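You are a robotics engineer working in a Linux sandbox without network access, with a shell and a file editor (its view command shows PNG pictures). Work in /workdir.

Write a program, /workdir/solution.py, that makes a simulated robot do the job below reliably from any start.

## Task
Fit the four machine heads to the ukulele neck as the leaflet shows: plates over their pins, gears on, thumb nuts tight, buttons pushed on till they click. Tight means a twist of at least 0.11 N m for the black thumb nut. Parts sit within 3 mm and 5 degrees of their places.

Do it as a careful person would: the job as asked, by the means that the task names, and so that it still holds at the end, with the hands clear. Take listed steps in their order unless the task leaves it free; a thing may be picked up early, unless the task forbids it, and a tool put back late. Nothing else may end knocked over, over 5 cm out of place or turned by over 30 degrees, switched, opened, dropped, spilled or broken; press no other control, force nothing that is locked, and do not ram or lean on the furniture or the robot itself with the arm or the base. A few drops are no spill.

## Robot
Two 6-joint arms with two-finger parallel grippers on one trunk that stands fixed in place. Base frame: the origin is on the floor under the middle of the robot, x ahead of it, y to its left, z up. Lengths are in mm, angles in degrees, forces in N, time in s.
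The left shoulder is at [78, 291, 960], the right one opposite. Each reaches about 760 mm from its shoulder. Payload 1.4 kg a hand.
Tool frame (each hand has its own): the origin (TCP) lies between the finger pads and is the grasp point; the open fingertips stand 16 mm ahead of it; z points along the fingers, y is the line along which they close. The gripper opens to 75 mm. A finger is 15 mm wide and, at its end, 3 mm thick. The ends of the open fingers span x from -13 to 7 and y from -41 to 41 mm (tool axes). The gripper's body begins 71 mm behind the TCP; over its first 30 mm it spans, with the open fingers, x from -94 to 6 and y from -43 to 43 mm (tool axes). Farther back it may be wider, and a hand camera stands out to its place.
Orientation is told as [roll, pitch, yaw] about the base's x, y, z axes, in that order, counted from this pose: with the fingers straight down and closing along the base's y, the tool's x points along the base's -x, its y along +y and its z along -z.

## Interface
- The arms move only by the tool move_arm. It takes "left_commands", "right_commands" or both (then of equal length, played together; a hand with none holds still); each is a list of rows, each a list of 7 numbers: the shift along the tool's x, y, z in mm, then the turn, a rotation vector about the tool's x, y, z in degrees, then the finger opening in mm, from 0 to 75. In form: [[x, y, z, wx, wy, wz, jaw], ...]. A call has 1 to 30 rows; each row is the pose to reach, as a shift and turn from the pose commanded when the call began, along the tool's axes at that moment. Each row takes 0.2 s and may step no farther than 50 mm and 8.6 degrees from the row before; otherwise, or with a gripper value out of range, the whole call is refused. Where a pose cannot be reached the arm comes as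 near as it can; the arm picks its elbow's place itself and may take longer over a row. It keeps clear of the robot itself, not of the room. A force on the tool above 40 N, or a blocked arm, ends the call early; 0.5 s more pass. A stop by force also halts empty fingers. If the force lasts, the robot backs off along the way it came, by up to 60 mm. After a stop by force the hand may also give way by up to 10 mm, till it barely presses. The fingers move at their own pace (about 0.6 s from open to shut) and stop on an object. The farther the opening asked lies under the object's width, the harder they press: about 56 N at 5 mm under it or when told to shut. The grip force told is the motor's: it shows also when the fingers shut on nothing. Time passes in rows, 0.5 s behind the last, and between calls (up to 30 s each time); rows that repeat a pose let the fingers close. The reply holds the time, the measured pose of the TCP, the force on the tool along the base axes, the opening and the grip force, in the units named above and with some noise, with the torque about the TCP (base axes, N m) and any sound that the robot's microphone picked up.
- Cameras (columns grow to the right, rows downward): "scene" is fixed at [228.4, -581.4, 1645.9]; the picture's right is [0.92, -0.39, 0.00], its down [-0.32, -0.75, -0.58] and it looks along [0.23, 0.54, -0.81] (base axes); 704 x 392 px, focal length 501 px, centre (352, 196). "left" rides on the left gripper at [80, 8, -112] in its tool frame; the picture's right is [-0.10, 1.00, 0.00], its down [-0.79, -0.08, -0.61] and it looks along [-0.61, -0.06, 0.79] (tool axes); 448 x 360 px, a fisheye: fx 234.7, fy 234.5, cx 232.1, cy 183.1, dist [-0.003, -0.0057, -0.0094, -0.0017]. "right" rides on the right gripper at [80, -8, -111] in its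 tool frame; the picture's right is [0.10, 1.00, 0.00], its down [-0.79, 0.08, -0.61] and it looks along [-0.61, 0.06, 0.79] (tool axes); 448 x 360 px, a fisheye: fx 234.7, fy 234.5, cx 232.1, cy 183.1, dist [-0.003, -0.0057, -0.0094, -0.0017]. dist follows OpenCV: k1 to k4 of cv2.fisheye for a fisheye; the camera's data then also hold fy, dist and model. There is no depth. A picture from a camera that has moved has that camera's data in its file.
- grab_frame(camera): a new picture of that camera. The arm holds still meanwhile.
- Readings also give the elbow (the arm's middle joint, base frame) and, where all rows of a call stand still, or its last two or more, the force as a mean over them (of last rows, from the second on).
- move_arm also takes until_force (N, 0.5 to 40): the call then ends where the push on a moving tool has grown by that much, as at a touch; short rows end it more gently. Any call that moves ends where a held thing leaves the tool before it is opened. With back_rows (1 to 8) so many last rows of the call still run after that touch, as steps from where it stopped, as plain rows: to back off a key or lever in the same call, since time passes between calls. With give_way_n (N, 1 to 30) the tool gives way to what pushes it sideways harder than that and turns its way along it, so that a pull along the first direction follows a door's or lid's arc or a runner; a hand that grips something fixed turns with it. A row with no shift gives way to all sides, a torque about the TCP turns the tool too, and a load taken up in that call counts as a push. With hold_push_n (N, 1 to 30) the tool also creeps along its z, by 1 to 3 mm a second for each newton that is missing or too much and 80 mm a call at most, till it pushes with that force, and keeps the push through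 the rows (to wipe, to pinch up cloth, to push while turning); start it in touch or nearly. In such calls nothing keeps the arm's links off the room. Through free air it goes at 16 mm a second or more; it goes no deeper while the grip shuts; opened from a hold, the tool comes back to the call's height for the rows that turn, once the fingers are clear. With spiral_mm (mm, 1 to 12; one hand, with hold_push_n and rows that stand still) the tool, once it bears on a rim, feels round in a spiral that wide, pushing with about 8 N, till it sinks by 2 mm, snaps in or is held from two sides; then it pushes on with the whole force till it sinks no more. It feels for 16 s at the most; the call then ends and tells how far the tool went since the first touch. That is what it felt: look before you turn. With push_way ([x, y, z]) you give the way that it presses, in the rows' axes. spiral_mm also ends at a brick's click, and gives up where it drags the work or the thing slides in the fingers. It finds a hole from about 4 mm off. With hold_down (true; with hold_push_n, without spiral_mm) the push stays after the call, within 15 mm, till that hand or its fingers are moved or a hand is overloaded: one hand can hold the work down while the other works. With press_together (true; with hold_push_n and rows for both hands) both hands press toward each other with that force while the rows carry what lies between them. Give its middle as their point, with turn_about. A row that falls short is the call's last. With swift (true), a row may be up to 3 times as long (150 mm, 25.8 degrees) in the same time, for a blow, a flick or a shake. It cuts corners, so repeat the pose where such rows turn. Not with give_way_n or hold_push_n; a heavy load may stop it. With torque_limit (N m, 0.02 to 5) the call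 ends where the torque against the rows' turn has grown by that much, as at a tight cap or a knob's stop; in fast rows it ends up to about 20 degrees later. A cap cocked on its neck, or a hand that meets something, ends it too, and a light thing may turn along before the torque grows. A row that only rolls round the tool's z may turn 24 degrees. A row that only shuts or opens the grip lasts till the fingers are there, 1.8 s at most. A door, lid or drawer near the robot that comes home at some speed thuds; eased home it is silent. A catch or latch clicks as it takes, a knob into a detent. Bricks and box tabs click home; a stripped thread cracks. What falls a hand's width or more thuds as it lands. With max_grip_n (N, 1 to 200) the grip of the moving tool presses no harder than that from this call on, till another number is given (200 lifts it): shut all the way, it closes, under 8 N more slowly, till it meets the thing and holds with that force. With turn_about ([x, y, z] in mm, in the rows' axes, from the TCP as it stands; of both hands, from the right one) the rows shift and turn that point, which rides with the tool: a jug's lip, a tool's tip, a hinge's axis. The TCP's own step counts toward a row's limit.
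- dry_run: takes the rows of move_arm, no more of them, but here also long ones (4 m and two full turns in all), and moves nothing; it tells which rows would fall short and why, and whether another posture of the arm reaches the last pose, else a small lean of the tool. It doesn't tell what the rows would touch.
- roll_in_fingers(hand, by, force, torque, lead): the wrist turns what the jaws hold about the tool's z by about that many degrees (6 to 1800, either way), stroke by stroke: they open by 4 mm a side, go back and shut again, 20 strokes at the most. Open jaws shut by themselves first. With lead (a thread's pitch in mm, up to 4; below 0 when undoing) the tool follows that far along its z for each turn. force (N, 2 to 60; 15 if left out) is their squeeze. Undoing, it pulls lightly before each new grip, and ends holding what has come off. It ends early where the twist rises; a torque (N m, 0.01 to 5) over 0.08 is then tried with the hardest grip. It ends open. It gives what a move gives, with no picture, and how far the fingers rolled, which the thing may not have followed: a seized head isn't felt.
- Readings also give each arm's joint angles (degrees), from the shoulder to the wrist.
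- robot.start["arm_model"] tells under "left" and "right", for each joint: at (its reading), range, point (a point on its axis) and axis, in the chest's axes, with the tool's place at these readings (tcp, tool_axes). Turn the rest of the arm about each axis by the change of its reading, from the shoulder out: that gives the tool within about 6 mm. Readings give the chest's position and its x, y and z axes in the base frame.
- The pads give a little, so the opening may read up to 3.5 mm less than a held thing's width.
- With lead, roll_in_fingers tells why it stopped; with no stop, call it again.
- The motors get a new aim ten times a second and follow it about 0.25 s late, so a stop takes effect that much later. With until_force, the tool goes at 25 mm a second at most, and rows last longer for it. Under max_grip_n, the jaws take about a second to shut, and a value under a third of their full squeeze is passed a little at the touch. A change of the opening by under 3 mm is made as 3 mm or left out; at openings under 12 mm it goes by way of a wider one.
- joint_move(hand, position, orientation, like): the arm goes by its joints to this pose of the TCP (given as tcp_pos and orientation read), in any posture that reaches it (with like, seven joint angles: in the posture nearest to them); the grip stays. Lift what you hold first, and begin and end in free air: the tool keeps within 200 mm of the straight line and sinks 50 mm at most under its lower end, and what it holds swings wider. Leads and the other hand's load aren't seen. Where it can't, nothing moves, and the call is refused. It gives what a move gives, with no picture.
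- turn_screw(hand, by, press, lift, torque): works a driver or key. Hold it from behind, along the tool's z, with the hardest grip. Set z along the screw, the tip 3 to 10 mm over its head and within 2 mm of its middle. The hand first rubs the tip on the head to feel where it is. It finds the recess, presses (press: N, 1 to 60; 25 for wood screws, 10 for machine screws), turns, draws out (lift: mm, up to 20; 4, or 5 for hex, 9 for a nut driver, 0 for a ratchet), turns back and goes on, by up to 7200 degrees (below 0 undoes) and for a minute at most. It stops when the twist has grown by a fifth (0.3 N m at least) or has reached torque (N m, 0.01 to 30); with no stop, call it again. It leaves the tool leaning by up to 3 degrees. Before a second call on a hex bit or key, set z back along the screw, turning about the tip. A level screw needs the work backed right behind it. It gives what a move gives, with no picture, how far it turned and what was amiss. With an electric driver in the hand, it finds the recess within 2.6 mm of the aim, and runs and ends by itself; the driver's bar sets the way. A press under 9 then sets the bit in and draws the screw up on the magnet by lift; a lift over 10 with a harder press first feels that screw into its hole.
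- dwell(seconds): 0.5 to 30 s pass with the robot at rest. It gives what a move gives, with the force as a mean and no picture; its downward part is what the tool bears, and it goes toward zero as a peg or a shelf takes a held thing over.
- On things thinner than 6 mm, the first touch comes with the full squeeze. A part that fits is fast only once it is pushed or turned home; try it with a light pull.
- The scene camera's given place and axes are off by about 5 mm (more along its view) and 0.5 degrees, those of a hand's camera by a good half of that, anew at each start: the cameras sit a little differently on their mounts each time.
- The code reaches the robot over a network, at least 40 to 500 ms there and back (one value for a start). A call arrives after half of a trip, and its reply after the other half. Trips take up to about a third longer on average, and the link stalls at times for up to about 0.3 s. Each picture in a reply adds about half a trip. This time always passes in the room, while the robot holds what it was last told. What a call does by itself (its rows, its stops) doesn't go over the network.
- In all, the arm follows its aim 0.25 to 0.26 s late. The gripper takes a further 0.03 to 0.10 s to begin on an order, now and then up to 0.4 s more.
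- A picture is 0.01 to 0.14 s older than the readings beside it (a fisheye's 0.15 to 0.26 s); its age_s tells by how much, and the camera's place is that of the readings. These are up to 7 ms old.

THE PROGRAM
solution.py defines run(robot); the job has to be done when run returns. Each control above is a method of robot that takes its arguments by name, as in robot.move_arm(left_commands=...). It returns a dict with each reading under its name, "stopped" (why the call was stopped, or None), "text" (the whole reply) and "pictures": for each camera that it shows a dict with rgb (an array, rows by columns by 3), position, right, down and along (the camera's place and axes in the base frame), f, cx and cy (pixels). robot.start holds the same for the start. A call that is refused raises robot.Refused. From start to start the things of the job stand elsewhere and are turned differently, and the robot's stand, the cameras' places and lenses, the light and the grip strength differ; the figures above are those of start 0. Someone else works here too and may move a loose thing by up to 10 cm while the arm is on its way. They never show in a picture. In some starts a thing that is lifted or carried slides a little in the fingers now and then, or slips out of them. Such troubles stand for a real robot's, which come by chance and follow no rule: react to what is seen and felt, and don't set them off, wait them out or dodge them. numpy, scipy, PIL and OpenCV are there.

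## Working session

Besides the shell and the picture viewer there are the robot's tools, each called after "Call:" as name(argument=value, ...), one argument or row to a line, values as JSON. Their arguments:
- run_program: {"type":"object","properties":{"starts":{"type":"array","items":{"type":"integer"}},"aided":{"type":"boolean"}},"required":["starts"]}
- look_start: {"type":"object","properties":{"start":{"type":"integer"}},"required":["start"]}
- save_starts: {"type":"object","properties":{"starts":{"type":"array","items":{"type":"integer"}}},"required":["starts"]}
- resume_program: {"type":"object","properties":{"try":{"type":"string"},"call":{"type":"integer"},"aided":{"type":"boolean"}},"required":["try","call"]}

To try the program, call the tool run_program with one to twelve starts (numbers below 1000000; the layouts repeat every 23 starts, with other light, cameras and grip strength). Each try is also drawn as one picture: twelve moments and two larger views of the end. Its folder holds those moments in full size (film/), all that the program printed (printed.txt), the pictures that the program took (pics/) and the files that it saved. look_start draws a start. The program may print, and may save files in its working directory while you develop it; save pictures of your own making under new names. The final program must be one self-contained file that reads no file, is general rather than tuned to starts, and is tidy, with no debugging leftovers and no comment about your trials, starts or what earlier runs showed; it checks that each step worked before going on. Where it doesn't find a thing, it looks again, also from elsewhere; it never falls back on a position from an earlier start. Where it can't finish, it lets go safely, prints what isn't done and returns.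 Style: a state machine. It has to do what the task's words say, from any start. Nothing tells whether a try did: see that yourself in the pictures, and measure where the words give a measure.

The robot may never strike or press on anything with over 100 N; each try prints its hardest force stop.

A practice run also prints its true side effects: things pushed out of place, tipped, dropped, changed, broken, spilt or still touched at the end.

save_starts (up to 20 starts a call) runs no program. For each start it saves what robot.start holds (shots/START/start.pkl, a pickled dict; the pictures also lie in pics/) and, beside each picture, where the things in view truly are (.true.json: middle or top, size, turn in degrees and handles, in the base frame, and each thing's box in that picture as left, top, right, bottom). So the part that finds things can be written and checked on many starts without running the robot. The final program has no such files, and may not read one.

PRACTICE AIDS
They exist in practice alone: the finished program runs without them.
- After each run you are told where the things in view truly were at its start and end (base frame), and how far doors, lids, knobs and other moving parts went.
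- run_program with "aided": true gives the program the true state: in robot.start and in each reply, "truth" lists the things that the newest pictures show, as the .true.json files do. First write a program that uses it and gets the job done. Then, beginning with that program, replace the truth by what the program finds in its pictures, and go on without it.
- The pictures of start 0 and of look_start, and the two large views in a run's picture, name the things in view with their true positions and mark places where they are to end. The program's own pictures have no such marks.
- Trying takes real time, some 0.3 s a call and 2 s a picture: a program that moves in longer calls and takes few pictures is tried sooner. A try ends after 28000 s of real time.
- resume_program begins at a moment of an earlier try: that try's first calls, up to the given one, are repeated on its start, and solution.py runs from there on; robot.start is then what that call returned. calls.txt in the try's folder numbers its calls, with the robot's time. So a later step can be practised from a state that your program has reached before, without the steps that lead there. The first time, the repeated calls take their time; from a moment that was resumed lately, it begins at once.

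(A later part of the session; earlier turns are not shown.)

```bash
cd /workdir && wc -l dev/src/*.py && cat dev/src/65_room.py
```

```text
    18 dev/src/00_head.py
    91 dev/src/10_geometry.py
   165 dev/src/20_shapes.py
    69 dev/src/30_kinematics.py
   174 dev/src/40_estimate.py
   232 dev/src/50_vision.py
   142 dev/src/60_arm.py
   155 dev/src/65_room.py
   243 dev/src/70_shop.py
   138 dev/src/73_parts.py
   154 dev/src/75_survey.py
   208 dev/src/80_grasp.py
   220 dev/src/82_slide.py
   253 dev/src/85_skills.py
    91 dev/src/86_stock.py
   167 dev/src/87_nut.py
   118 dev/src/88_button.py
   353 dev/src/90_machine.py
  2991 total


# ----------------------------------------------------------------------------------- the room

def box_distance(points, low, high):
    over = np.maximum(np.subtract(low, points), points - high)
    return np.linalg.norm(np.maximum(over, 0), axis=-1) + np.minimum(over.max(-1), 0)


def hand_balls(gap):
    """Balls (x, y, z, radius) that cover the hand; the first eight are the fingers' ends."""
    ends = [(5.5, 1.5, 15, 1.5), (-3, 1.5, 15, 1.5), (4, 3, 0, 3), (-16, 2.5, 0, 3)]
    roots = [(1, 6, -20, 6), (-35, 5, -20, 6), (-3, 10, -42, 10), (-32, 9, -42, 10), (-62, 8, -42, 10),
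             (-5, 12, -62, 12), (-45, 12, -62, 12), (-83, 12, -62, 12)]
    ridges = [(4.5, 5.5, -10, 2), (4.5, 9.5, -21, 2), (4.5, 13.5, -31, 2), (4.5, 17, -41, 2), (-47, 5, -28, 3), (-72, 7, -44, 4)]
    fingers = [(x, way * (gap / 2 + y), z, r) for x, y, z, r in ends + roots + ridges for way in (-1, 1)]
    body = [(x, y, -86, 17) for x in (-10, -44, -78) for y in (-30, 30)]
    return np.array(fingers + body + [(-44, 0, -125, 34), (-44, 0, -170, 40), (30, 0, -140, 12), (86, 0, -119, 24)], float)


class Heights:
    """How high things stand on the bench, carved out of the views that show it bare.

    Shiny things mirror the bench in their flanks, so up to some height a top alone counts too."""

    CELL, CORNER, CELLS = 3.0, np.array([0.0, -750.0]), (310, 500)
    LEVELS = np.array([4, 12, 22, 33, 44, 54, 64, 74, 95, 130, 180, 240.0])
    SHINY = 75

    def __init__(self, shop):
        self.floor = shop.bench.pose[2, 3]
        self.cells = self.CORNER + self.CELL * grid(*map(np.arange, self.CELLS))
        standing = np.ones(len(self.cells), bool)
        beyond_platform = box_distance(self.cells, PLATFORM.corners.min(0)[:2], PLATFORM.corners.max(0)[:2]) > 45
        self.layers, self.known = [], self.under(shop.loose(KINDS, 0.6))
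        for level in self.LEVELS:
            points = np.c_[self.cells, np.full(len(self.cells), self.floor + level)]
            seen, clear, bare = sum(self.votes(view, points[standing], shop) for view in shop.survey)
            if not self.layers:
                self.bare = ((bare >= 1) & (bare >= 0.7 * seen)).reshape(self.CELLS)
                _, patches, sizes, _ = cv2.connectedComponentsWithStats(
                    cv2.morphologyEx(self.bare.astype(np.uint8), cv2.MORPH_CLOSE, np.ones((15, 15), np.uint8)))
                self.top = (patches > 0) & (sizes[patches, cv2.CC_STAT_AREA] > 2000)
            standing[standing] = (seen > 0) & (clear < 0.25 * seen)
            layer = standing & beyond_platform
            if 20 < level < self.SHINY:
                over = self.top.ravel() & beyond_platform
                layer[over] |= self.floating(shop, points[over])
            self.layers.append(cv2.morphologyEx(layer.reshape(self.CELLS).astype(np.uint8), cv2.MORPH_OPEN, np.ones((3, 3), np.uint8)))
        self.wall_in()

    def wall_in(self):
        """Beside the robot, furniture may stand unseen wherever the bench is not."""
        beyond = ~self.top & (np.abs(self.cells[:, 1]) > PLATFORM.corners[:, 1].max() + 45).reshape(self.CELLS)
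        for layer in self.layers[4:]:
            layer[self.spread(~beyond) < 21] = 1
        self.bare[0] = False
        self.leave_out([])

    def under(self, parts):
        near = [np.linalg.norm(self.cells - part.middle[:2], axis=1) < part.shape.radius + 7 for part in parts]
        return np.any(near + [np.zeros(len(self.cells), bool)], axis=0).reshape(self.CELLS)

    def behind(self, view, points):
        """Where the rays through the points meet the bench."""
        eye = view.camera[:3, 3]
        return eye + (points - eye) * (eye[2] - self.floor) / np.maximum(eye[2] - points[:, 2:], 1)

    def votes(self, view, points, shop):
        """A view's votes, with the known parts counted as bare bench."""
        votes = view.votes(points, shop)
        return np.maximum(votes, votes[0] * self.at(self.known, self.behind(view, points)))

    def floating(self, shop, points):
        """Which points hide the bench from several views and lie in front of it in hardly any."""
        seen = clear = hiding = 0
        for view in shop.survey:
            votes = self.votes(view, points, shop)
            seen, clear = seen + votes[0], clear + votes[1]
            hiding = hiding + (votes[0] > votes[1]) * self.at(self.top, self.behind(view, points))
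        return (hiding >= 2) & (seen >= 3) & (clear < 0.2 * seen)

    def leave_out(self, parts):
        """Parts are kept track of one by one, so their places count as bare here."""
        near = self.under(parts)
        self.bare |= near
        for layer in self.layers[:4]:
            layer[near] = 0
        self.distances = np.dstack([self.spread(1 - layer) for layer in self.layers])

    def spread(self, free):
        return np.minimum(cv2.distanceTransform(free.astype(np.uint8), cv2.DIST_L2, 5) * self.CELL, 300)

    def at(self, table, points):
        index = np.clip(np.round((points[..., :2] - self.CORNER) / self.CELL), 0, np.subtract(self.CELLS, 1)).astype(int)
        return table[index[..., 0], index[..., 1]]

    def distance(self, points):
        tops = self.floor + np.append(self.LEVELS[1:], 300)
        return np.hypot(self.at(self.distances, points), np.maximum(points[..., 2:] - tops, 0)).min(-1)


def unscreened(shop, eye, points, beyond=1.0, margin=2):
    """Which rays from the eye to the points, drawn out that many times, miss the platform, the neck and the leaflet."""
    free = np.ones(len(points), bool)
    for shape, pose, doubt in ((PLATFORM, np.eye(4), 12), (NECK, shop.neck.pose, 0), (LEAFLET, shop.leaflet.pose, 4)):
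        into = inverse(pose)
        for solid in shape.body[:2]:
            free[free] = solid.entry(carry(into, eye), carry(into, points[free]), margin + doubt) > beyond
    return free


class View:
    """A picture with the readings that belong to it."""

    def __init__(self, picture, arm):
        self.picture, self.model, self.q = picture, arm.model, arm.model.q
        self.fingers = finger_shape(round(arm.gap, 1))

    def cameras(self, x):
        return self.model.camera_poses(x, self.q)

    @property
    def camera(self):
        return self.cameras(self.model.belief.mean)

    def open_pixels(self):
        """Where the picture shows the room and not the hand."""
        pixels = grid(*map(np.arange, self.picture.size // 4)) * 4 + 1.5
        into = inverse(self.model.pose_at(self.q)) @ self.camera
        hidden = self.fingers.hides(into[:3, 3], carry(into, 400 * self.picture.rays(pixels)), 2.5)
        mask = (self.picture.shows(pixels) & ~hidden).reshape(self.picture.size // 4).T
        return cv2.resize(mask.astype(np.float32), self.picture.size.tolist(), interpolation=cv2.INTER_NEAREST)

    def colours(self, points):
        """The colours that the picture has at points of the room, and which of them it shows."""
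        pixels = self.picture.project(carry(inverse(self.camera), points))
        return sample(self.picture.colour, pixels), sample(self.open_pixels, pixels) > 0.5

    def detail(self):
        """The picture's small dark and light marks."""
        bright = self.picture.colour[..., 2]
        marks = np.clip(cv2.GaussianBlur(bright, (0, 0), 1.2) - cv2.GaussianBlur(bright, (0, 0), 6), -0.2, 0.2)
        return marks * cv2.erode(self.open_pixels, np.ones((13, 13), np.uint8))

    def votes(self, points, shop):
        """For each point: seen; seen in front of the bench or the floor; seen in front of the bench."""
        colour, shown = self.colours(points)
        shown &= np.linalg.norm(points - self.camera[:3, 3], axis=1) < 650
        shown[shown] = unscreened(shop, self.camera[:3, 3], points[shown], 3)
        bare = likeness("bench", colour) > 0.5
        floor = (colour[:, 0] > 0.1) & (colour[:, 1] > 0.15)
        return np.array([shown, shown & (bare | floor), shown & bare], int)
```

```bash
cd /workdir && cat dev/src/70_shop.py
```

```text
class Shop:
    """What is known about the bench and both arms, with the means to look and to move safely."""

    def __init__(self, robot):
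        self.robot, self.belief = robot, Filter()
        self.arms = [Arm(robot, self.belief, side) for side in SIDES]
        self.bench_colours = {side: [np.array([0.2, 0.44, 4.8])] for side in SIDES}
        self.bench = self.neck = self.leaflet = self.heights = None
        self.parts, self.landmarks, self.survey, self.fitted = [], [], [], set()
        self.random = np.random.default_rng(0)

    def other(self, arm):
        return self.arms[1 - self.arms.index(arm)]

    def nearest_first(self, place):
        return sorted(self.arms, key=lambda arm: np.linalg.norm(arm.linkage.foot - place))

    def loose(self, kinds, trust=0.4):
        return [part for part in self.parts if part.kind in kinds and part.parent is self.bench and part.trust > trust]

    def part_at(self, place, kind):
        distances = {part: np.linalg.norm(part.middle - place) for part in self.parts if part.parent is self.bench or part.kind == kind}
        return min((part for part in distances if distances[part] < 20), key=distances.get, default=None)

    def on_headstock(self, points):
        local = carry(inverse(self.neck.pose), points)
        return (self.beside_neck(points) < 0) & (local[..., 1] > -100) & (local[..., 2] > -15)

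    def on_bench(self, part):
        return part.parent is self.bench and not self.on_headstock(part.middle)

    # ---- looking

    def look(self, arm):
        """Take a picture and set the hand's pose right by the neck and the gears on it, if they show."""
        data = self.robot.grab_frame(camera=arm.side)["pictures"][arm.side]
        colours = self.bench_colours[arm.side]
        leeway = np.array([0.025, 0.045, 0.35]) if len(colours) > 6 else np.inf
        picture = Picture(data, np.median(colours[-1:] if len(colours) < 3 else colours[1:16], axis=0), leeway)
        colours.append(picture.bench_colour)
        view = View(picture, arm)
        view.anchored = self.neck is not None and self.measure(view, self.neck, 0.45, 40)
        near = [part for part in self.landmarks if np.linalg.norm(part.middle - view.camera[:3, 3]) < 220]
        view.anchored |= sum(self.measure(view, part, 0.65, 25) for part in near) > 1
        return view

    def tracker(self, view, shape, thing=None):
        into = inverse(view.camera)
        screens = [(view.fingers, into @ view.model.pose_at(view.q)), (PLATFORM, into)]
        screens += [(other.shape, into @ other.pose) for other in [self.neck, self.leaflet] + self.parts
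                    if other is not None and other is not thing]
        return Tracker(view.picture, shape, screens)

    def measure(self, view, thing, support=0.5, count=12, slack=None):
        """Correct the estimates by a thing's outline. False if the picture doesn't bear it out.

        The slack tells how far the thing may have shifted since it was last seen."""
        shapes, least_rise = {self.bench: (LYING_SHAPES, 0.62), self.neck: (SEATED_SHAPES, -1)}.get(thing.parent, (LIFTED_SHAPES, 0.5))
        edgewise = thing.kind == "gear" and unit((inverse(thing.pose) @ view.camera)[:3, 3])[2] < least_rise
        shape = thing.shape if thing.is_tipped or edgewise else shapes.get(thing.kind, thing.shape)
        return self.take_in(self.tracker(view, shape, thing), thing, support, count, slack,
                            lambda x: inverse(view.cameras(x)) @ thing.poses(x))

    def shows(self, view, thing):
        """Whether enough of a thing's outline should be in a view."""
        return len(self.tracker(view, thing.shape, thing).outline(inverse(view.camera) @ thing.pose)[0]) >= 25

    def measure_fingers(self, view):
        return self.take_in(Tracker(view.picture, view.fingers, []), None, 0.6, 40, None,
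                            lambda x: inverse(view.cameras(x)) @ view.model.true_poses(x, view.q))

    def take_in(self, tracker, thing, support, count, slack, function):
        expected, slope = self.belief.linearise(function)
        cov = slope @ self.belief.cov @ slope.T
        sighting, shifted = tracker.find(expected, cov), False
        if slack is not None:
            wide = cov + np.diag(np.square(slack))
            other = tracker.find(expected, wide)
            shifted = (other.support > sighting.support + np.interp(other.support, (0.5, 0.7), (0.4, 0.15))
                       or other.support > 0.8 and other.snugness > sighting.snugness + 0.12)
            if shifted:
                sighting, cov = other, wide
        off = twist_of(inverse(expected) @ sighting.pose)
        surprise = np.sqrt(off @ np.linalg.solve(cov + 1e-3 * np.eye(6), off))
        good = sighting.support >= support and sighting.count >= count and surprise < 7
        trace("sight", (thing.kind if thing else "fingers") + "*" * bool(shifted), tracker, sighting, off, cov, surprise, good)  # dev
        if good:
            if shifted:
                self.belief.loosen(thing, slack)
            self.belief.update(function, sighting.pose, sighting.information, sighting.pull)
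        return good

    def note_touch(self, thing, point, base, level):
        """A point of a hand or of what it holds rests at a level of the bench's or the neck's frame."""
        def place(x):
            return frame(carry(inverse(base.poses(x)) @ thing.poses(x), point))

        seen = place(self.belief.mean)
        trace("touch", seen[2, 3] - level)  # dev
        seen[2, 3] = level
        self.belief.update(place, seen, np.diag([0, 0, 1 / 0.4 ** 2, 0, 0, 0]), np.zeros(6))

    # ---- keeping clear

    def distances(self, points):
        """From points to the nearest obstacle but the arms, the bench's top, the neck and the loose parts."""
        found = [box_distance(points, PLATFORM.corners.min(0), PLATFORM.corners.max(0)) - 8]
        if self.leaflet is not None:
            local = carry(inverse(self.leaflet.pose @ spin(1, 30)), points)
            found.append(box_distance(local, (0, -210, -100), (150, 210, 297)))
        if self.heights is not None:
            found.append(self.heights.distance(points))
        return np.min(found, axis=0)

    def beside_neck(self, points):
        """How far points lie beside the neck and its cradle, seen from above."""
        local = carry(inverse(self.neck.pose), points)[..., :2]
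        head = (local @ HEADSTOCK_SIDES[:, :2].T + HEADSTOCK_SIDES[:, 2]).max(-1)
        return np.minimum(head, box_distance(local, (-30, -400), (30, 90)))

    def from_neck(self, points, coming=()):
        """From points to the bench, the neck and its posts, and to the shafts and buttons that it has or that are coming."""
        local, beside = carry(inverse(self.neck.pose), points), self.beside_neck(points)
        over, posts = local[..., 2] - 4 * (local[..., 1] < -100), np.array((36, 45, 21) if self.fitted or coming else (27, 38, 18))
        found = [np.hypot(np.maximum(beside, 0), np.maximum(over, 0)) + np.minimum(np.maximum(beside, over), 0),
                 box_distance(local, -posts, posts), local[..., 2] + NECK_HEIGHT]
        for seat in range(len(SEATS)):
            on_shaft = carry(inverse(SEATS[seat]), local) - (0, SHAFT_Y, SHAFT_Z)
            for kind, corners in (("plate", [(SHAFT_END, -6, -6), (0, 6, 6)]), ("button", [(-57, -14, -5), (-30, 14, 5)])):
                if kind in coming or (kind, seat) in self.fitted:
                    found.append(box_distance(on_shaft, *corners))
        return np.min(found, axis=0)

    def from_parts(self, points, skipped):
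        """From points to the loose parts."""
        room = np.inf
        for part in self.parts:
            if part not in skipped and part.parent is self.bench:
                local = carry(inverse(part.pose), points)
                room = np.minimum(room, box_distance(local, part.shape.corners.min(0), part.shape.corners.max(0)))
        return room

    def is_roofed(self, part, poses, coming):
        """For each pose of a part on the bench, whether the headstock, a shaft or a button is over it."""
        points = carry(poses, part.shape.dots)
        points[..., 2] = self.neck.pose[2, 3] + SHAFT_Z
        return (self.beside_neck(points).min(-1) < -4) | (self.from_neck(points, coming).min(-1) < 2)

    def overlap(self, shape, pose):
        """How deep a shape at a pose would reach into the headstock or into what is fitted to it."""
        points = carry(pose, shape.dots)
        depths = [NECK.solids[0].depth(carry(inverse(raised(self.neck.pose, 1)), points))]
        for part in self.parts:
            if part.parent is self.neck:
                depths += [solid.depth(carry(inverse(part.pose), points)) for solid in part.shape.body]
                depths += [solid.depth(carry(inverse(pose) @ part.pose, part.shape.dots)) for solid in shape.body]
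        return np.concatenate(depths).max()

    def crowding(self, hands, gap, skip):
        """For each pose of a hand, whether the ends of its fingers meet something that stands on the headstock."""
        ends, met = carry(hands, grid((6.7, 1, -4), (-gap / 2 - 2, gap / 2 + 2), [15])), False
        for thing in [self.neck] + [part for part in self.parts if part.parent is self.neck and part is not skip]:
            local = carry(inverse(thing.pose), ends)
            for solid in thing.shape.solids:
                if solid.corners[:, 2].max() > 5:
                    met = met | (solid.depth(local) > -0.5).any(-1)
        return met

    def clearance(self, arm, q, gap, skip=None, working=False, coming=()):
        """The least room round the hand in each posture. At work, the fingers' ends may touch down."""
        balls = hand_balls(gap)
        if arm.held is not None and not working:
            load = carry(arm.held.seen_from(arm.model), arm.held.shape.dots)
            balls = np.vstack([balls, np.pad(load, ((0, 0), (0, 1)))])
        points = carry(arm.model.pose_at(q), balls[:, :3])
        room = self.distances(points)
        if not working:
            other = self.other(arm)
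            elbow, wrist, tool = other.linkage.links(other.model.q)
            for ball in (*np.linspace(elbow[:3, 3], wrist[:3, 3], 4), *carry(tool, [(-44, 0, -150), (-44, 0, -50), (60, 0, -115)])):
                room = np.minimum(room, np.linalg.norm(points - ball, axis=-1) - 85)
        shoulder = carry(frame(arm.linkage.foot) @ spin(2, q[..., 0]), (arm.linkage.offset, 0, 0))
        elbow, wrist = (link[..., :3, 3] for link in arm.linkage.links(q)[:2])
        for share, radius in ((-0.1, 75), (0.25, 55), (0.5, 50)):
            room = np.minimum(room, np.linalg.norm(points - (shoulder + share * (elbow - shoulder))[..., None, :], axis=-1) - radius)
        if self.neck is not None:
            below = self.from_neck(points, coming)
            if working:
                ends = points[..., :8, :]
                below[..., :8] = np.where(ends[..., 2] > self.neck.pose[2, 3] - 5, 99, self.beside_neck(ends))
            room = np.minimum(room, below)
        room = np.minimum(room, self.from_parts(points, [skip]))
        forearm = self.distances(np.stack([wrist, (3 * wrist + elbow) / 4], -2)) - 50
        return np.minimum((room - balls[:, 3]).min(-1), forearm.min(-1))

    def travel(self, arm, goal, jaw=None, settle=True):
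        """Go to a true pose of the hand, rising and drawing in as far as the way needs."""
        if self.clearance(arm, arm.model.q, arm.gap) < 2:
            arm.lift(25)
        start, end = arm.aimed_joints, arm.model.joints_for(arm.within_reach(goal))
        gap = max(arm.gap, jaw or 0)
        need = min(22.0, self.clearance(arm, np.array([start, end]), gap).min() - 1.5)
        routes = []
        for rise, draw in itertools.product((0, 30, 60, 100, 150, 220), (0, 40, 100)):
            top = min(arm.pose[2, 3], goal[2, 3]) + rise
            vias = [self.drawn_in(arm, q, top, draw) for q in (start, end)]
            stops = [start, *vias, end]
            route = np.concatenate([np.linspace(a, b, count) for a, b, count in zip(stops, stops[1:], (9, 24, 9))])
            if arm.linkage.spare(route).min() > min(3, arm.linkage.spare(np.array([start, end])).min() - 0.1):
                room = self.clearance(arm, route, gap)
                short = max(need - room.min(), 0) + max(22 - room[13:-13].min(), 0) * ramp(np.abs(end - start).max(), 5, 12)
                routes.append((30 * short + rise + draw, stops[1:]))
                if short == 0 and draw == 0:
                    break
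        if not routes:
            raise Trouble("no way leads there")
        arm.move(min(routes, key=lambda route: route[0])[1], jaw, settle)

    @staticmethod
    def drawn_in(arm, q, top, draw):
        pose = arm.linkage.pose(q)
        pose[:2, 3] -= draw * unit(pose[:2, 3] - arm.linkage.foot[:2])
        pose[2, 3] += max(top - arm.model.pose_at(q)[2, 3], 0)
        return arm.linkage.joints(pose)

    def park(self, arm):
        swing = 12 * np.sign(arm.linkage.foot[1])
        goal = lookout(arm, swing, 240, 50, 0)
        if np.linalg.norm(arm.pose[:3, 3] - goal[:3, 3]) > 30:
            self.travel(arm, goal, settle=False)


def hand_pose(place, heading, tilt, point=TIP):
    """The hand with a point of it at a place, the fingers leaning toward a heading and closing level."""
    return frame(place) @ spin(2, heading) @ spin(1, 180 - np.asarray(tilt, float)) @ frame(-np.asarray(point))


def lookout(arm, swing, out, up, tilt, turn=0):
    """A pose told from the arm's own shoulder."""
    place = carry(frame(arm.linkage.foot) @ spin(2, swing) @ frame(np.stack(np.broadcast_arrays(out, 0, up), -1)), (0, 0, 0))
    return hand_pose(place, np.add(swing, turn), tilt, (0, 0, 0))
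```

```bash
cd /workdir && cat dev/src/80_grasp.py
```

```text
# ------------------------------------------------------------------------------------- grasps

@dataclass(frozen=True)
class Kind:
    """How a kind of part is held, and where it ends in the frame of its seat."""
    name: str
    pinch: tuple  # where the pads take it, and the height of their lowest corner
    top: tuple  # where a fingertip can slide it
    width: float
    opening: float
    is_round: bool
    home: tuple
    entry: tuple  # from its home to where the fitting begins
    leeway: tuple = ()  # how far aside, high and turned it may seem when it sits well
    threaded: float = 0  # a height over its home at which its hole is surely round the post
    rest: float = 0  # how high over its home it comes to rest

    @property
    def turns(self):
        """The headings, told from its x axis, from which the fingers can take it."""
        return np.arange(0, 360, 15.0 if self.is_round else 180.0)


KINDS = {
    "plate": Kind("machine head plate", (0, SHAFT_Y, PLATE_THICKNESS), (0, 5, PLATE_THICKNESS), 8, 18, False,
                  (0, 0, 0), (0, 0, 22), (2.5, 2, 4.5), 13),
    "gear": Kind("brass gear", (0, 0, 2), (0, 0, 8), 24, 38, True,
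                 (0, 0, PLATE_THICKNESS), (0, 0, 20), (2.5, 4.5, 6), 11),
    "nut": Kind("thumb nut", (0, 0, 2), (0, 0, 10), 18, 32, True,
                (0, 0, PLATE_THICKNESS + 8), (0, 0, 11), (2.5, 2, 6), 6, 6.2),
    "button": Kind("tuning button", (-1, 0, 0), (0, 0, 9), 27.5, 41, False,
                   (-43.5, SHAFT_Y, SHAFT_Z - 4.5), (-15, 0, 0)),
}
TIPPED_KINDS = {"gear": replace(KINDS["gear"], pinch=(0, 0, 9), top=(0, 0, 24.4), is_round=False),
                "nut": replace(KINDS["nut"], pinch=(0, 0, 6), top=(0, 0, 18.2), is_round=False)}
TILTS = np.arange(-30, 46, 5.0)
HEADINGS = np.arange(0, 360, 15.0)
HOVER = 35


def traits(part):
    return (TIPPED_KINDS if part.is_tipped else KINDS)[part.kind]


def top_of(part):
    return carry(part.pose, traits(part).top)


def grip_pose(place, heading, tilt):
    """The hand with its pads over a place and their lowest corner at its height."""
    pinch = np.stack(np.broadcast_arrays(np.interp(tilt, (0, 45), (-0.8, 2)), 0, 12), -1)
    pose = hand_pose(place, heading, tilt, pinch)
    pose[..., 2, 3] += np.asarray(place)[..., 2] - carry(pose, TOES)[..., 2].min(-1)
    return pose


def canted_pose(place, heading, tilt, cant, beyond):
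    """Like grip_pose, with one finger lower than the other and the pads some way beyond the place."""
    shift = np.stack(np.broadcast_arrays(beyond, 0, 0.15 * np.abs(cant)), -1)
    return frame(place) @ spin(2, heading) @ frame(shift) @ spin(0, cant) @ grip_pose((0, 0, 0), 0, tilt)


@dataclass
class Grasp:
    """An arm, with the hand's heading told from the part's x axis, its tilt and its opening, and more for tight corners."""
    arm: Arm
    turn: float
    tilt: float
    opening: float
    cant: float = 0
    beyond: float = 0

    def pose(self, part):
        return canted_pose(carry(part.pose, traits(part).pinch), yaw_of(part.pose) + self.turn, self.tilt, self.cant, self.beyond)


def awkwardness(shop, arm, ways, opening, skip=None, coming=(), least=1):
    """What speaks against each way, a list of the hand's poses; infinite where it leaves less than the least room."""
    q = arm.model.joints_for(np.array(ways))
    spare = arm.linkage.spare(q).min(0)
    cost = np.full(spare.shape, np.inf)
    fit = spare > 4.5
    if fit.any():
        room = shop.clearance(arm, q[:, fit], opening, skip, True, coming).min(0)
        tightness = 20 / np.clip(room, 1, 15) + 3 * np.maximum(1 - room, 0)
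        cost[fit] = np.where(room > least, tightness + 20 / np.minimum(spare[fit] - 3, 25), np.inf)
    return cost


def grasp_costs(shop, part, poses, entry=(0, 0, 0), finished=False):
    """The costs of holding a part at these poses, over arm, pose, turn and tilt.

    They can be told for the neck as it is, or as finished as it may be when the part's turn comes."""
    kind, coming = traits(part), ("plate", part.kind) * finished
    hands = grip_pose(carry(poses, kind.pinch)[:, None, None], (yaw_of(poses)[:, None] + kind.turns)[..., None], TILTS)
    taste = np.abs(TILTS - 8) / 12
    if poses[:, 2, 3].min(initial=np.inf) < shop.neck.pose[2, 3] - 20:
        ways = [hands, raised(hands, HOVER), raised(hands, NECK_HEIGHT + SHAFT_Z)]
        taste = taste + np.where(shop.is_roofed(part, poses, coming), np.inf, 0)[:, None, None]
    else:
        before = frame(poses[:, :3, :3] @ np.array(entry, float))[:, None, None] @ hands
        ways = [hands, raised(before, HOVER if entry[2] == 0 else 10)] + [before] * bool(entry[0])
        taste = taste + 2.5 * sum(shop.crowding(hands, gap, part) for gap in (kind.width, kind.opening - 3))
    return np.array([awkwardness(shop, arm, ways, kind.opening, part, coming) + taste for arm in shop.arms])


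def taking_costs(shop, part, finished=False):
    """Like grasp_costs where the part lies, and dearer where something would hide it from the camera."""
    kind, costs = traits(part), grasp_costs(shop, part, part.pose[None], finished=finished)
    hands = grip_pose(carry(part.pose, kind.pinch), (yaw_of(part.pose) + kind.turns)[:, None], TILTS)
    eyes, top = (raised(hands, 25) @ shop.arms[0].model.mount)[..., None, :3, 3], top_of(part)
    rays = top + (eyes - top) * np.linspace(0.15, 0.7, 8)[:, None]
    return costs + 10 * (np.minimum(shop.distances(rays), shop.from_neck(rays)).min(-1) < 3)


def free_spots(shop, part):
    """Bare places on the bench, well apart, where a part can be set down."""
    heights = shop.heights
    room = heights.spread(heights.bare).ravel()
    for other in shop.parts:
        if other is not part and other.parent is shop.bench:
            room = np.minimum(room, np.linalg.norm(heights.cells - other.middle[:2], axis=1) - other.shape.radius)
    room = np.minimum(room, shop.beside_neck(np.c_[heights.cells, np.zeros(len(room))]) - 15)
    reach = np.array([np.linalg.norm(heights.cells - arm.linkage.foot[:2], axis=1) for arm in shop.arms])
    merit = np.minimum(room, part.shape.radius + 25) - 0.08 * np.abs(reach - 390).min(0) - 0.03 * reach.max(0)
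    merit[room < part.shape.radius + 6] = -np.inf
    spots = []
    while len(spots) < 10 and np.isfinite(merit.max()):
        spots.append(heights.cells[merit.argmax()])
        merit[np.linalg.norm(heights.cells - spots[-1], axis=1) < 55] = -np.inf
    return np.array(spots).reshape(-1, 2)


def spot_poses(shop, part, spots, options):
    """The part's poses for options of (the spot's number, yaw)."""
    centres = np.c_[spots[options[:, 0].astype(int)], np.full(len(options), shop.bench.pose[2, 3])]
    return frame(centres) @ spin(2, options[:, 1]) @ flat(*-part.shape.middle[:2])


@dataclass
class Plan:
    """How to take a part, and the level pose to bring it to: its home, a stop on the bench, or None for any bare spot."""
    grasp: Grasp
    goal: np.ndarray
    direct: bool
    cost: float
    taking: float


def plan_move(shop, part, home, whim=0, stops=True, aside=False, fitting=None):
    """The cheapest grasp that gets a part home, if need be by setting it down and taking it anew.

    A whim varies the choice, so that what has failed isn't tried in just the same way. A part that
    is moved aside goes only as far as a stop that the finished neck will leave free. For one that
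    is to serve as a tool, fitting tells what speaks against each hold."""
    kind = traits(part)

    def by_hold(costs):
        """A round part is held alike from every heading."""
        return costs.min(2, keepdims=True) if kind.is_round else costs

    taking = taking_costs(shop, part)
    taking += whim * shop.random.uniform(0, 1, taking.shape)
    if fitting is None:
        fitting = grasp_costs(shop, part, home[None], kind.entry)
    goals, ending, onward = home[None], fitting, np.array([np.inf if aside else 0])
    if stops and np.isfinite(taking.min()) and (taking + by_hold(fitting) + onward).min() > 16:
        spots = free_spots(shop, part)
        poses = spot_poses(shop, part, spots, grid(np.arange(len(spots)), [0] if kind.is_round else HEADINGS))
        resting = grasp_costs(shop, part, poses, finished=aside)
        holds, rest = by_hold(resting), np.minimum(by_hold(fitting), 50 if aside else np.inf)
        for _ in range(2):
            after = (holds + rest).min((0, 2, 3)) + 4
            rest = np.minimum(rest, (holds + after[:, None, None]).min(1, keepdims=True, initial=np.inf))
        goals, ending, onward = np.concatenate([goals, poses]), np.concatenate([fitting, resting], 1), np.append(onward, after)
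    total = taking + by_hold(ending) + onward[:, None, None]
    side, goal, turn, tilt = np.unravel_index(total.argmin(), total.shape)
    swivel = kind.turns[ending[side, goal, :, tilt].argmin()] - kind.turns[turn] if kind.is_round else 0
    grasp = Grasp(shop.arms[side], kind.turns[turn], TILTS[tilt], kind.opening)
    return Plan(grasp, goals[goal] @ spin(2, swivel), goal == 0, total.min(), taking[side, 0, turn, tilt] if np.isfinite(total.min()) else np.inf)


def bites(part, hands):
    """For each pose of a hand, how far both pads reach to either side of a round part's middle, below its top."""
    outline = [(x, z) for z, back in ((17.6, -4), (15.5, -5), (13, -7.5), (10, -10.5), (7, -13.5)) for x in np.linspace(back, 6.7, 5)]
    reaches = []
    for y in np.array((-0.5, 0.5)) * traits(part).width:
        pad = carry(hands, np.insert(outline, 1, y, axis=1)) - top_of(part)
        along = (pad * unit(np.cross(hands[:, :3, 1], DOWN))[:, None]).sum(-1)
        reaches += [np.where(pad[..., 2] < -1, way * along, -9).max(1) for way in (-1, 1)]
    return np.min(reaches, axis=0)


def plan_nip(shop, part, whim):
    """The best way to take a round part out of a corner with the edges of the pads. The fingers may graze."""
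    kind, nips = traits(part), []
    options = grid(np.arange(0, 360, 7.5), np.arange(-30, 53, 2), span(10, 5), np.arange(-4.5, 5, 1.5))
    hands = canted_pose(carry(part.pose, kind.pinch), yaw_of(part.pose) + options[:, 0], *options.T[1:])
    bite = bites(part, hands)
    taste = np.abs(options[:, 1] - 8) / 12 + (options[:, 2] / 6) ** 2 + 2 * np.maximum(4 - bite, 0) ** 2 + 4
    options, hands, taste = options[bite > 1], hands[bite > 1], taste[bite > 1] + whim * shop.random.uniform(0, 1, (bite > 1).sum())
    for arm in shop.arms:
        costs = awkwardness(shop, arm, [hands, raised(hands, 15), raised(hands, HOVER)], kind.width + 10, part, least=-2) + taste
        turn, tilt, cant, beyond = options[costs.argmin()]
        nips.append(Plan(Grasp(arm, turn, tilt, kind.width + 10, cant, beyond), None, False, costs.min(), costs.min()))
    return min(nips, key=lambda nip: nip.cost)
```

```bash
cd /workdir && cat dev/src/90_machine.py
```

```text
# --------------------------------------------------------------------------- the state machine

@dataclass
class Step:
    """One part to fit on one seat. Its part is the one that sits there so far."""
    kind: str
    seat: int
    part: Thing = None
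    done: bool = False
    setbacks: float = 0


class Job:
    """Each state is a method that does one thing, checks it and returns the next state."""

    PATIENCE = 8

    def __init__(self, robot):
        self.shop = Shop(robot)
        self.steps = {(kind, seat): Step(kind, seat) for kind in KINDS for seat in range(len(SEATS))}
        self.step, self.arm = self.steps["plate", 0], self.shop.arms[0]
        self.part = self.stray = self.plan = self.goal = self.turner = self.leaflet_place = None
        self.aside, self.mishaps, self.pushes_left = False, 0, 3

    def run(self):
        state = self.survey
        while state is not None:
            note("STATE", state.__name__)  # dev
            try:
                state = state()
            except Trouble as trouble:
                print(f"{state.__name__}: {trouble}")
                note("TROUBLE", trouble)  # dev
                state = self.after_trouble(state)

    def after_trouble(self, state):
        if state == self.finish:
            return self.report
        if state not in (self.survey, self.recover, self.put_back):
            self.setback(1)
            return self.recover
        self.mishaps += 1
        if self.mishaps >= 4:
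            return self.finish
        return self.survey if state == self.survey else self.recover

    def setback(self, weight):
        if not self.aside:
            self.step.setbacks += weight
        if self.part is not None:
            self.part.balks += weight

    @property
    def home(self):
        """Where the present step's part belongs, in the neck's frame."""
        plate = self.steps["plate", self.step.seat].part
        if self.step.kind == "button" and plate is not None:
            return button_home(self.shop, plate)
        return SEATS[self.step.seat] @ frame(KINDS[self.step.kind].home)

    def is_due(self, step):
        below = list(KINDS)[:list(KINDS).index(step.kind)]
        return not step.done and step.setbacks < self.PATIENCE and all(self.steps[kind, step.seat].done for kind in below)

    def lacking(self, kind):
        return sum(step.kind == kind and step.part is None for step in self.steps.values())

    def likeliest(self, kind, trust=LIKELY):
        """The loose parts of a kind that are still needed."""
        return sorted(self.shop.loose([kind], trust), key=lambda part: 0.05 * part.balks - part.trust)[:self.lacking(kind)]

    def is_in_the_way(self, part):
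        """A part that has fallen on the headstock is, and one that the shafts will shut in."""
        shop = self.shop
        if not shop.on_bench(part):
            return part.balks < 6
        return not shop.fitted and part.balks < 3 and shop.beside_neck(part.middle) < 70 and taking_costs(shop, part, True).min() > 14

    # ---- getting ready

    def survey(self):
        shop = self.shop

        def unsure():
            return [kind for kind in KINDS if len(shop.loose([kind], 0.7)) < self.lacking(kind)]

        survey(shop)
        take_stock(shop, shop.survey, KINDS, shop.neck.pose[:3, 3], 480)
        if unsure():
            look_all_over(shop, unsure(), lambda found: not unsure())
        note("SURVEYED", *[(part.kind, round(float(part.trust), 2), *part.middle[:2].round().tolist()) for part in shop.parts])  # dev
        shop.heights, self.leaflet_place = Heights(shop), shop.leaflet.middle
        return self.choose

    def make_room(self):
        """The leaflet may stand too close behind the neck for a hand to get at the far shafts. It may go back by 42 mm."""
        shop = self.shop
        homes = shop.neck.pose @ np.array(SEATS[2:]) @ frame(KINDS["button"].home)
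        most = 42 - np.linalg.norm(shop.leaflet.middle - self.leaflet_place)
        distance = sum(wanted_room(shop, button, homes, most) for button in self.likeliest("button")[:1])
        self.pushes_left = self.pushes_left - 1 if distance else 0
        if distance:
            self.arm, hand = plan_push(shop, distance)
            push_leaflet(shop, self.arm, hand, distance)
        return self.choose

    def choose(self):
        """Take up the next step, once what is in the way has been moved aside."""
        shop, self.mishaps, self.stray = self.shop, 0, None
        if self.pushes_left:
            return self.make_room
        step = self.step = next((step for step in self.steps.values() if self.is_due(step)), None)
        if step is None:
            return self.finish
        cramped = [part for kind in KINDS for part in self.likeliest(kind) if self.is_in_the_way(part)]
        self.aside = len(cramped) > 1 or any(part.kind != step.kind or not shop.on_bench(part) for part in cramped)
        if self.aside:
            self.part = min(cramped, key=lambda part: min(taking_costs(shop, part).min(), 50) + 20 * (part.kind == step.kind))
            self.step = self.steps[self.part.kind, np.argmin([np.linalg.norm(offset(shop, self.part, seat)[:2]) for seat in SEATS])]
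            return self.approach
        self.part = step.part
        if step.part is not None:
            return self.check

        def bother(part):
            direct = plan_move(shop, part, shop.neck.pose @ self.home, stops=False).cost
            return min(direct, 40) + min(taking_costs(shop, part).min(), 30) + 10 * (part.balks - part.trust)

        self.part = min(cramped or self.likeliest(step.kind, LIKELY if step.setbacks < 3 else 0.45), key=bother, default=None)
        return self.search if self.part is None else self.approach

    # ---- finding

    def search(self):
        """No part of the kind is known any more: look over the whole bench again."""
        self.setback(1)
        if not look_all_over(self.shop, [self.step.kind], bool):
            self.setback(2)
            print(f"search: no {KINDS[self.step.kind].name} is to be seen")
        return self.choose

    def approach(self):
        """Hover over the part and make sure of its kind and its pose."""
        shop, part = self.shop, self.part
        if self.step.setbacks >= self.PATIENCE and not self.aside:
            return self.choose
        shop.heights.leave_out([part] if part.trust > LIKELY else [])
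        plan = self.plan = plan_move(shop, part, shop.neck.pose @ self.home, int(part.balks), aside=self.aside or part.is_tipped)
        if plan.taking > 18 and shop.on_bench(part) and traits(part).is_round:
            plan = self.plan = min(plan, plan_nip(shop, part, int(part.balks)), key=lambda plan: plan.taking)
        note("PLAN", part.kind, "aside" if self.aside else self.step.seat, part.middle, plan.grasp.arm.side, plan.grasp.turn, plan.grasp.tilt, plan.direct, plan.cost, plan.taking, "nip" if plan.goal is None else plan.goal[:3, 3], plan.grasp.cant, plan.grasp.beyond)  # dev
        if plan.taking > 25 and shop.on_bench(part):
            way_out = plan_slide(shop, part)
            note("SLIDE", way_out.cost, way_out.shift, way_out.aside)  # dev
            if way_out.cost < plan.taking + 5:
                self.plan = way_out
                return self.slide_out
            if not np.isfinite(plan.taking) and traits(part).is_round:
                return self.fetch_rake
        if not np.isfinite(plan.taking):
            raise Trouble(f"no hand can take the {KINDS[part.kind].name}")
        return self.hover(plan.grasp.arm, raised(plan.grasp.pose(part), HOVER), plan.grasp.opening) or self.pick

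    def hover(self, arm, pose, opening):
        """Go over the part and look. Returns the state to go on with if it doesn't lie as planned."""
        shop, part, before, shape = self.shop, self.part, self.part.pose, self.part.shape
        self.arm = arm
        shop.park(shop.other(arm))
        shop.travel(arm, pose, opening)
        if not confirm(shop, shop.look(arm), part):
            return self.find_again
        change = twist_of(inverse(before) @ part.pose)
        if np.linalg.norm(change[:3]) > 15 or abs(change[5]) > 12 or part.shape is not shape:
            self.setback(0.25)
            return self.choose if self.aside else self.approach
        return None

    def find_again(self):
        """The part does not show where it was: look round that place. If it is there after all, it is shy."""
        shop, part, place = self.shop, self.part, self.part.middle
        self.setback(0.5)
        shop.parts.remove(part)
        self.part = None
        for other in newly_found(shop, part.kind, place):
            other.balks = part.balks
            other.is_shy = np.linalg.norm(other.middle - place) < 8 and other.trust > 0.6
        return self.choose

    # ---- moving parts

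    def slide_out(self):
        """No hand gets round the part where it lies: slide it out with a fingertip."""
        self.setback(0.5)
        instead = self.hover(self.plan.arm, raised(self.plan.hand, 22), 0)
        if instead is None:
            slide(self.shop, self.part, self.plan)
        return instead or self.choose

    def fetch_rake(self):
        """Not even a fingertip gets at the part: take a loose plate, whose shaft reaches farther."""
        self.plan, plate = plan_rake(self.shop, self.part)
        self.setback(0.4)
        self.stray, self.part, self.aside, grasp = self.part, plate, True, self.plan.grasp
        note("RAKE", plate.middle, grasp.arm.side, grasp.turn, grasp.tilt, self.plan.direct, self.plan.cost)  # dev
        return self.hover(grasp.arm, raised(grasp.pose(plate), HOVER), grasp.opening) or self.pick

    def sweep_out(self):
        sweep(self.shop, self.arm, self.stray)
        set_down(self.shop, self.arm, resting_place(self.shop, self.arm))
        self.part = self.stray
        return self.find_again

    def pick(self):
        shop, part, plan, is_round = self.shop, self.part, self.plan, traits(self.part).is_round
        self.goal = None if plan.goal is None or part.is_tipped else plan.goal @ spin(2, plan.grasp.turn * is_round)
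        if plan.direct:
            self.goal = self.home @ spin(2, yaw_of(inverse(shop.neck.pose @ self.home) @ self.goal) * is_round)
        pick(shop, part, plan.grasp)
        if self.is_fast(6):
            return self.release
        lift_off(shop, self.arm)
        check_hold(shop, self.arm)
        if not plan.direct:
            return self.restage
        return self.bring if self.stray is None else self.sweep_out

    def is_fast(self, within):
        """Draw the held part off its post or shaft, if it is that near to it. True if it doesn't come."""
        off = offset(self.shop, self.part, self.home)
        return np.linalg.norm(off[:2]) < within and abs(off[2]) < 25 and not draw_off(self.shop, self.arm, self.home)

    def restage(self):
        """Lay the part down where it can be taken in a better way."""
        set_down(self.shop, self.arm, resting_place(self.shop, self.arm) if self.goal is None else self.goal)
        self.setback(0.4)
        return self.choose if self.aside else self.approach

    def bring(self):
        shop, arm = self.shop, self.arm
        entry = self.goal @ frame(KINDS[self.part.kind].entry)
        shop.travel(arm, hand_for(arm, shop.neck.pose @ raised(entry, 12)))
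        line_up(shop, arm, entry)
        return self.push_on if self.part.kind == "button" else self.put_on

    # ---- fitting

    def put_on(self):
        thread(self.shop, self.arm, self.goal)
        if self.part.kind != "nut":
            sink(self.shop, self.arm, self.goal)
        return self.release

    def push_on(self):
        pusher = ButtonPusher(self.shop, self.arm, self.steps["plate", self.step.seat].part)
        pusher.enter()
        pusher.push()
        return self.release

    def release(self):
        self.step.part = self.part
        self.shop.fitted.add((self.step.kind, self.step.seat))
        let_go(self.shop, self.arm, self.shop.neck, KINDS[self.part.kind].opening - 3)
        return self.check

    def check(self):
        """See whether the part sits in its place. A button has told so by its click."""
        return self.accept if self.part.kind == "button" or inspect(self.shop, self.arm, self.part, self.home) else self.look_closer

    def look_closer(self):
        """The part does not show in its place: find it anew from all round. It may sit well after all."""
        shop, lost = self.shop, self.part
        self.setback(1)
        shop.parts.remove(lost)
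        self.part = self.step.part = None
        for part in newly_found(shop, lost.kind, carry(shop.neck.pose @ self.home, (0, 0, 0))):
            part.balks = lost.balks
            if sits_well(shop, part, self.home):
                self.part = self.step.part = part
                return self.accept
        print(f"check: the {KINDS[lost.kind].name} is not in its place")
        return self.choose

    def accept(self):
        shop, part = self.shop, self.part
        height = np.clip(offset(shop, part, self.home)[2], 0, KINDS[part.kind].rest)
        part.put(shop.neck, raised(self.home, height), slack_of(part, ON_SEAT))
        if part.kind == "nut":
            self.turner = NutTurner(shop, part, self.steps["plate", self.step.seat].part, SEATS[self.step.seat])
            return self.run_down
        if part.kind == "gear":
            shop.landmarks.append(part)
        self.step.done = True
        return self.choose

    def run_down(self):
        self.arm = self.turner.arm
        self.turner.arrive()
        return self.tighten if self.turner.run_down() else self.straighten

    def straighten(self):
        """The plate has turned on its pin: set it square while the nut is still loose."""
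        arm, hand = plan_straightening(self.shop, SEATS[self.step.seat])
        if arm is not None:
            self.arm = arm
            straighten(self.shop, arm, hand)
        return self.run_down

    def tighten(self):
        if not any(self.turner.tighten() for _ in range(3)):
            raise Trouble("the thumb nut does not get tight")
        self.turner.sight()
        self.step.done = True
        return self.choose

    # ---- troubles and the end

    def recover(self):
        """Free the hand, and lay down or find again what it held."""
        shop, arm = self.shop, self.arm
        if holds(arm):
            return self.put_back
        lost = arm.held is not None
        if lost or shop.clearance(arm, arm.model.q, arm.gap) < 8:
            let_go(shop, arm, shop.bench, max(arm.gap, KINDS[self.step.kind].opening) if arm.gap > 1.5 else 6)
        if lost:
            lay(shop, self.part, self.part.pose, 1)
        return self.find_again if self.part is not None and self.part.parent is shop.bench and (lost or self.part.balks > 1) else self.choose

    def put_back(self):
        """Take the held part off the neck, if it comes off, and lay it on the bench."""
        shop, arm = self.shop, self.arm
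        if self.is_fast(25):
            return self.release
        arm.lift(15)
        set_down(shop, arm, resting_place(shop, arm))
        return self.choose

    def finish(self):
        for arm in self.shop.arms:
            if holds(arm):
                set_down(self.shop, arm, resting_place(self.shop, arm))
            self.shop.park(arm)
        return self.report

    def report(self):
        undone = [f"{KINDS[step.kind].name} {step.seat + 1}" for step in self.steps.values() if not step.done]
        print("Not done: " + ", ".join(undone) if undone else "All four machine heads are fitted.")


def run(robot):
    Job(robot).run()
```

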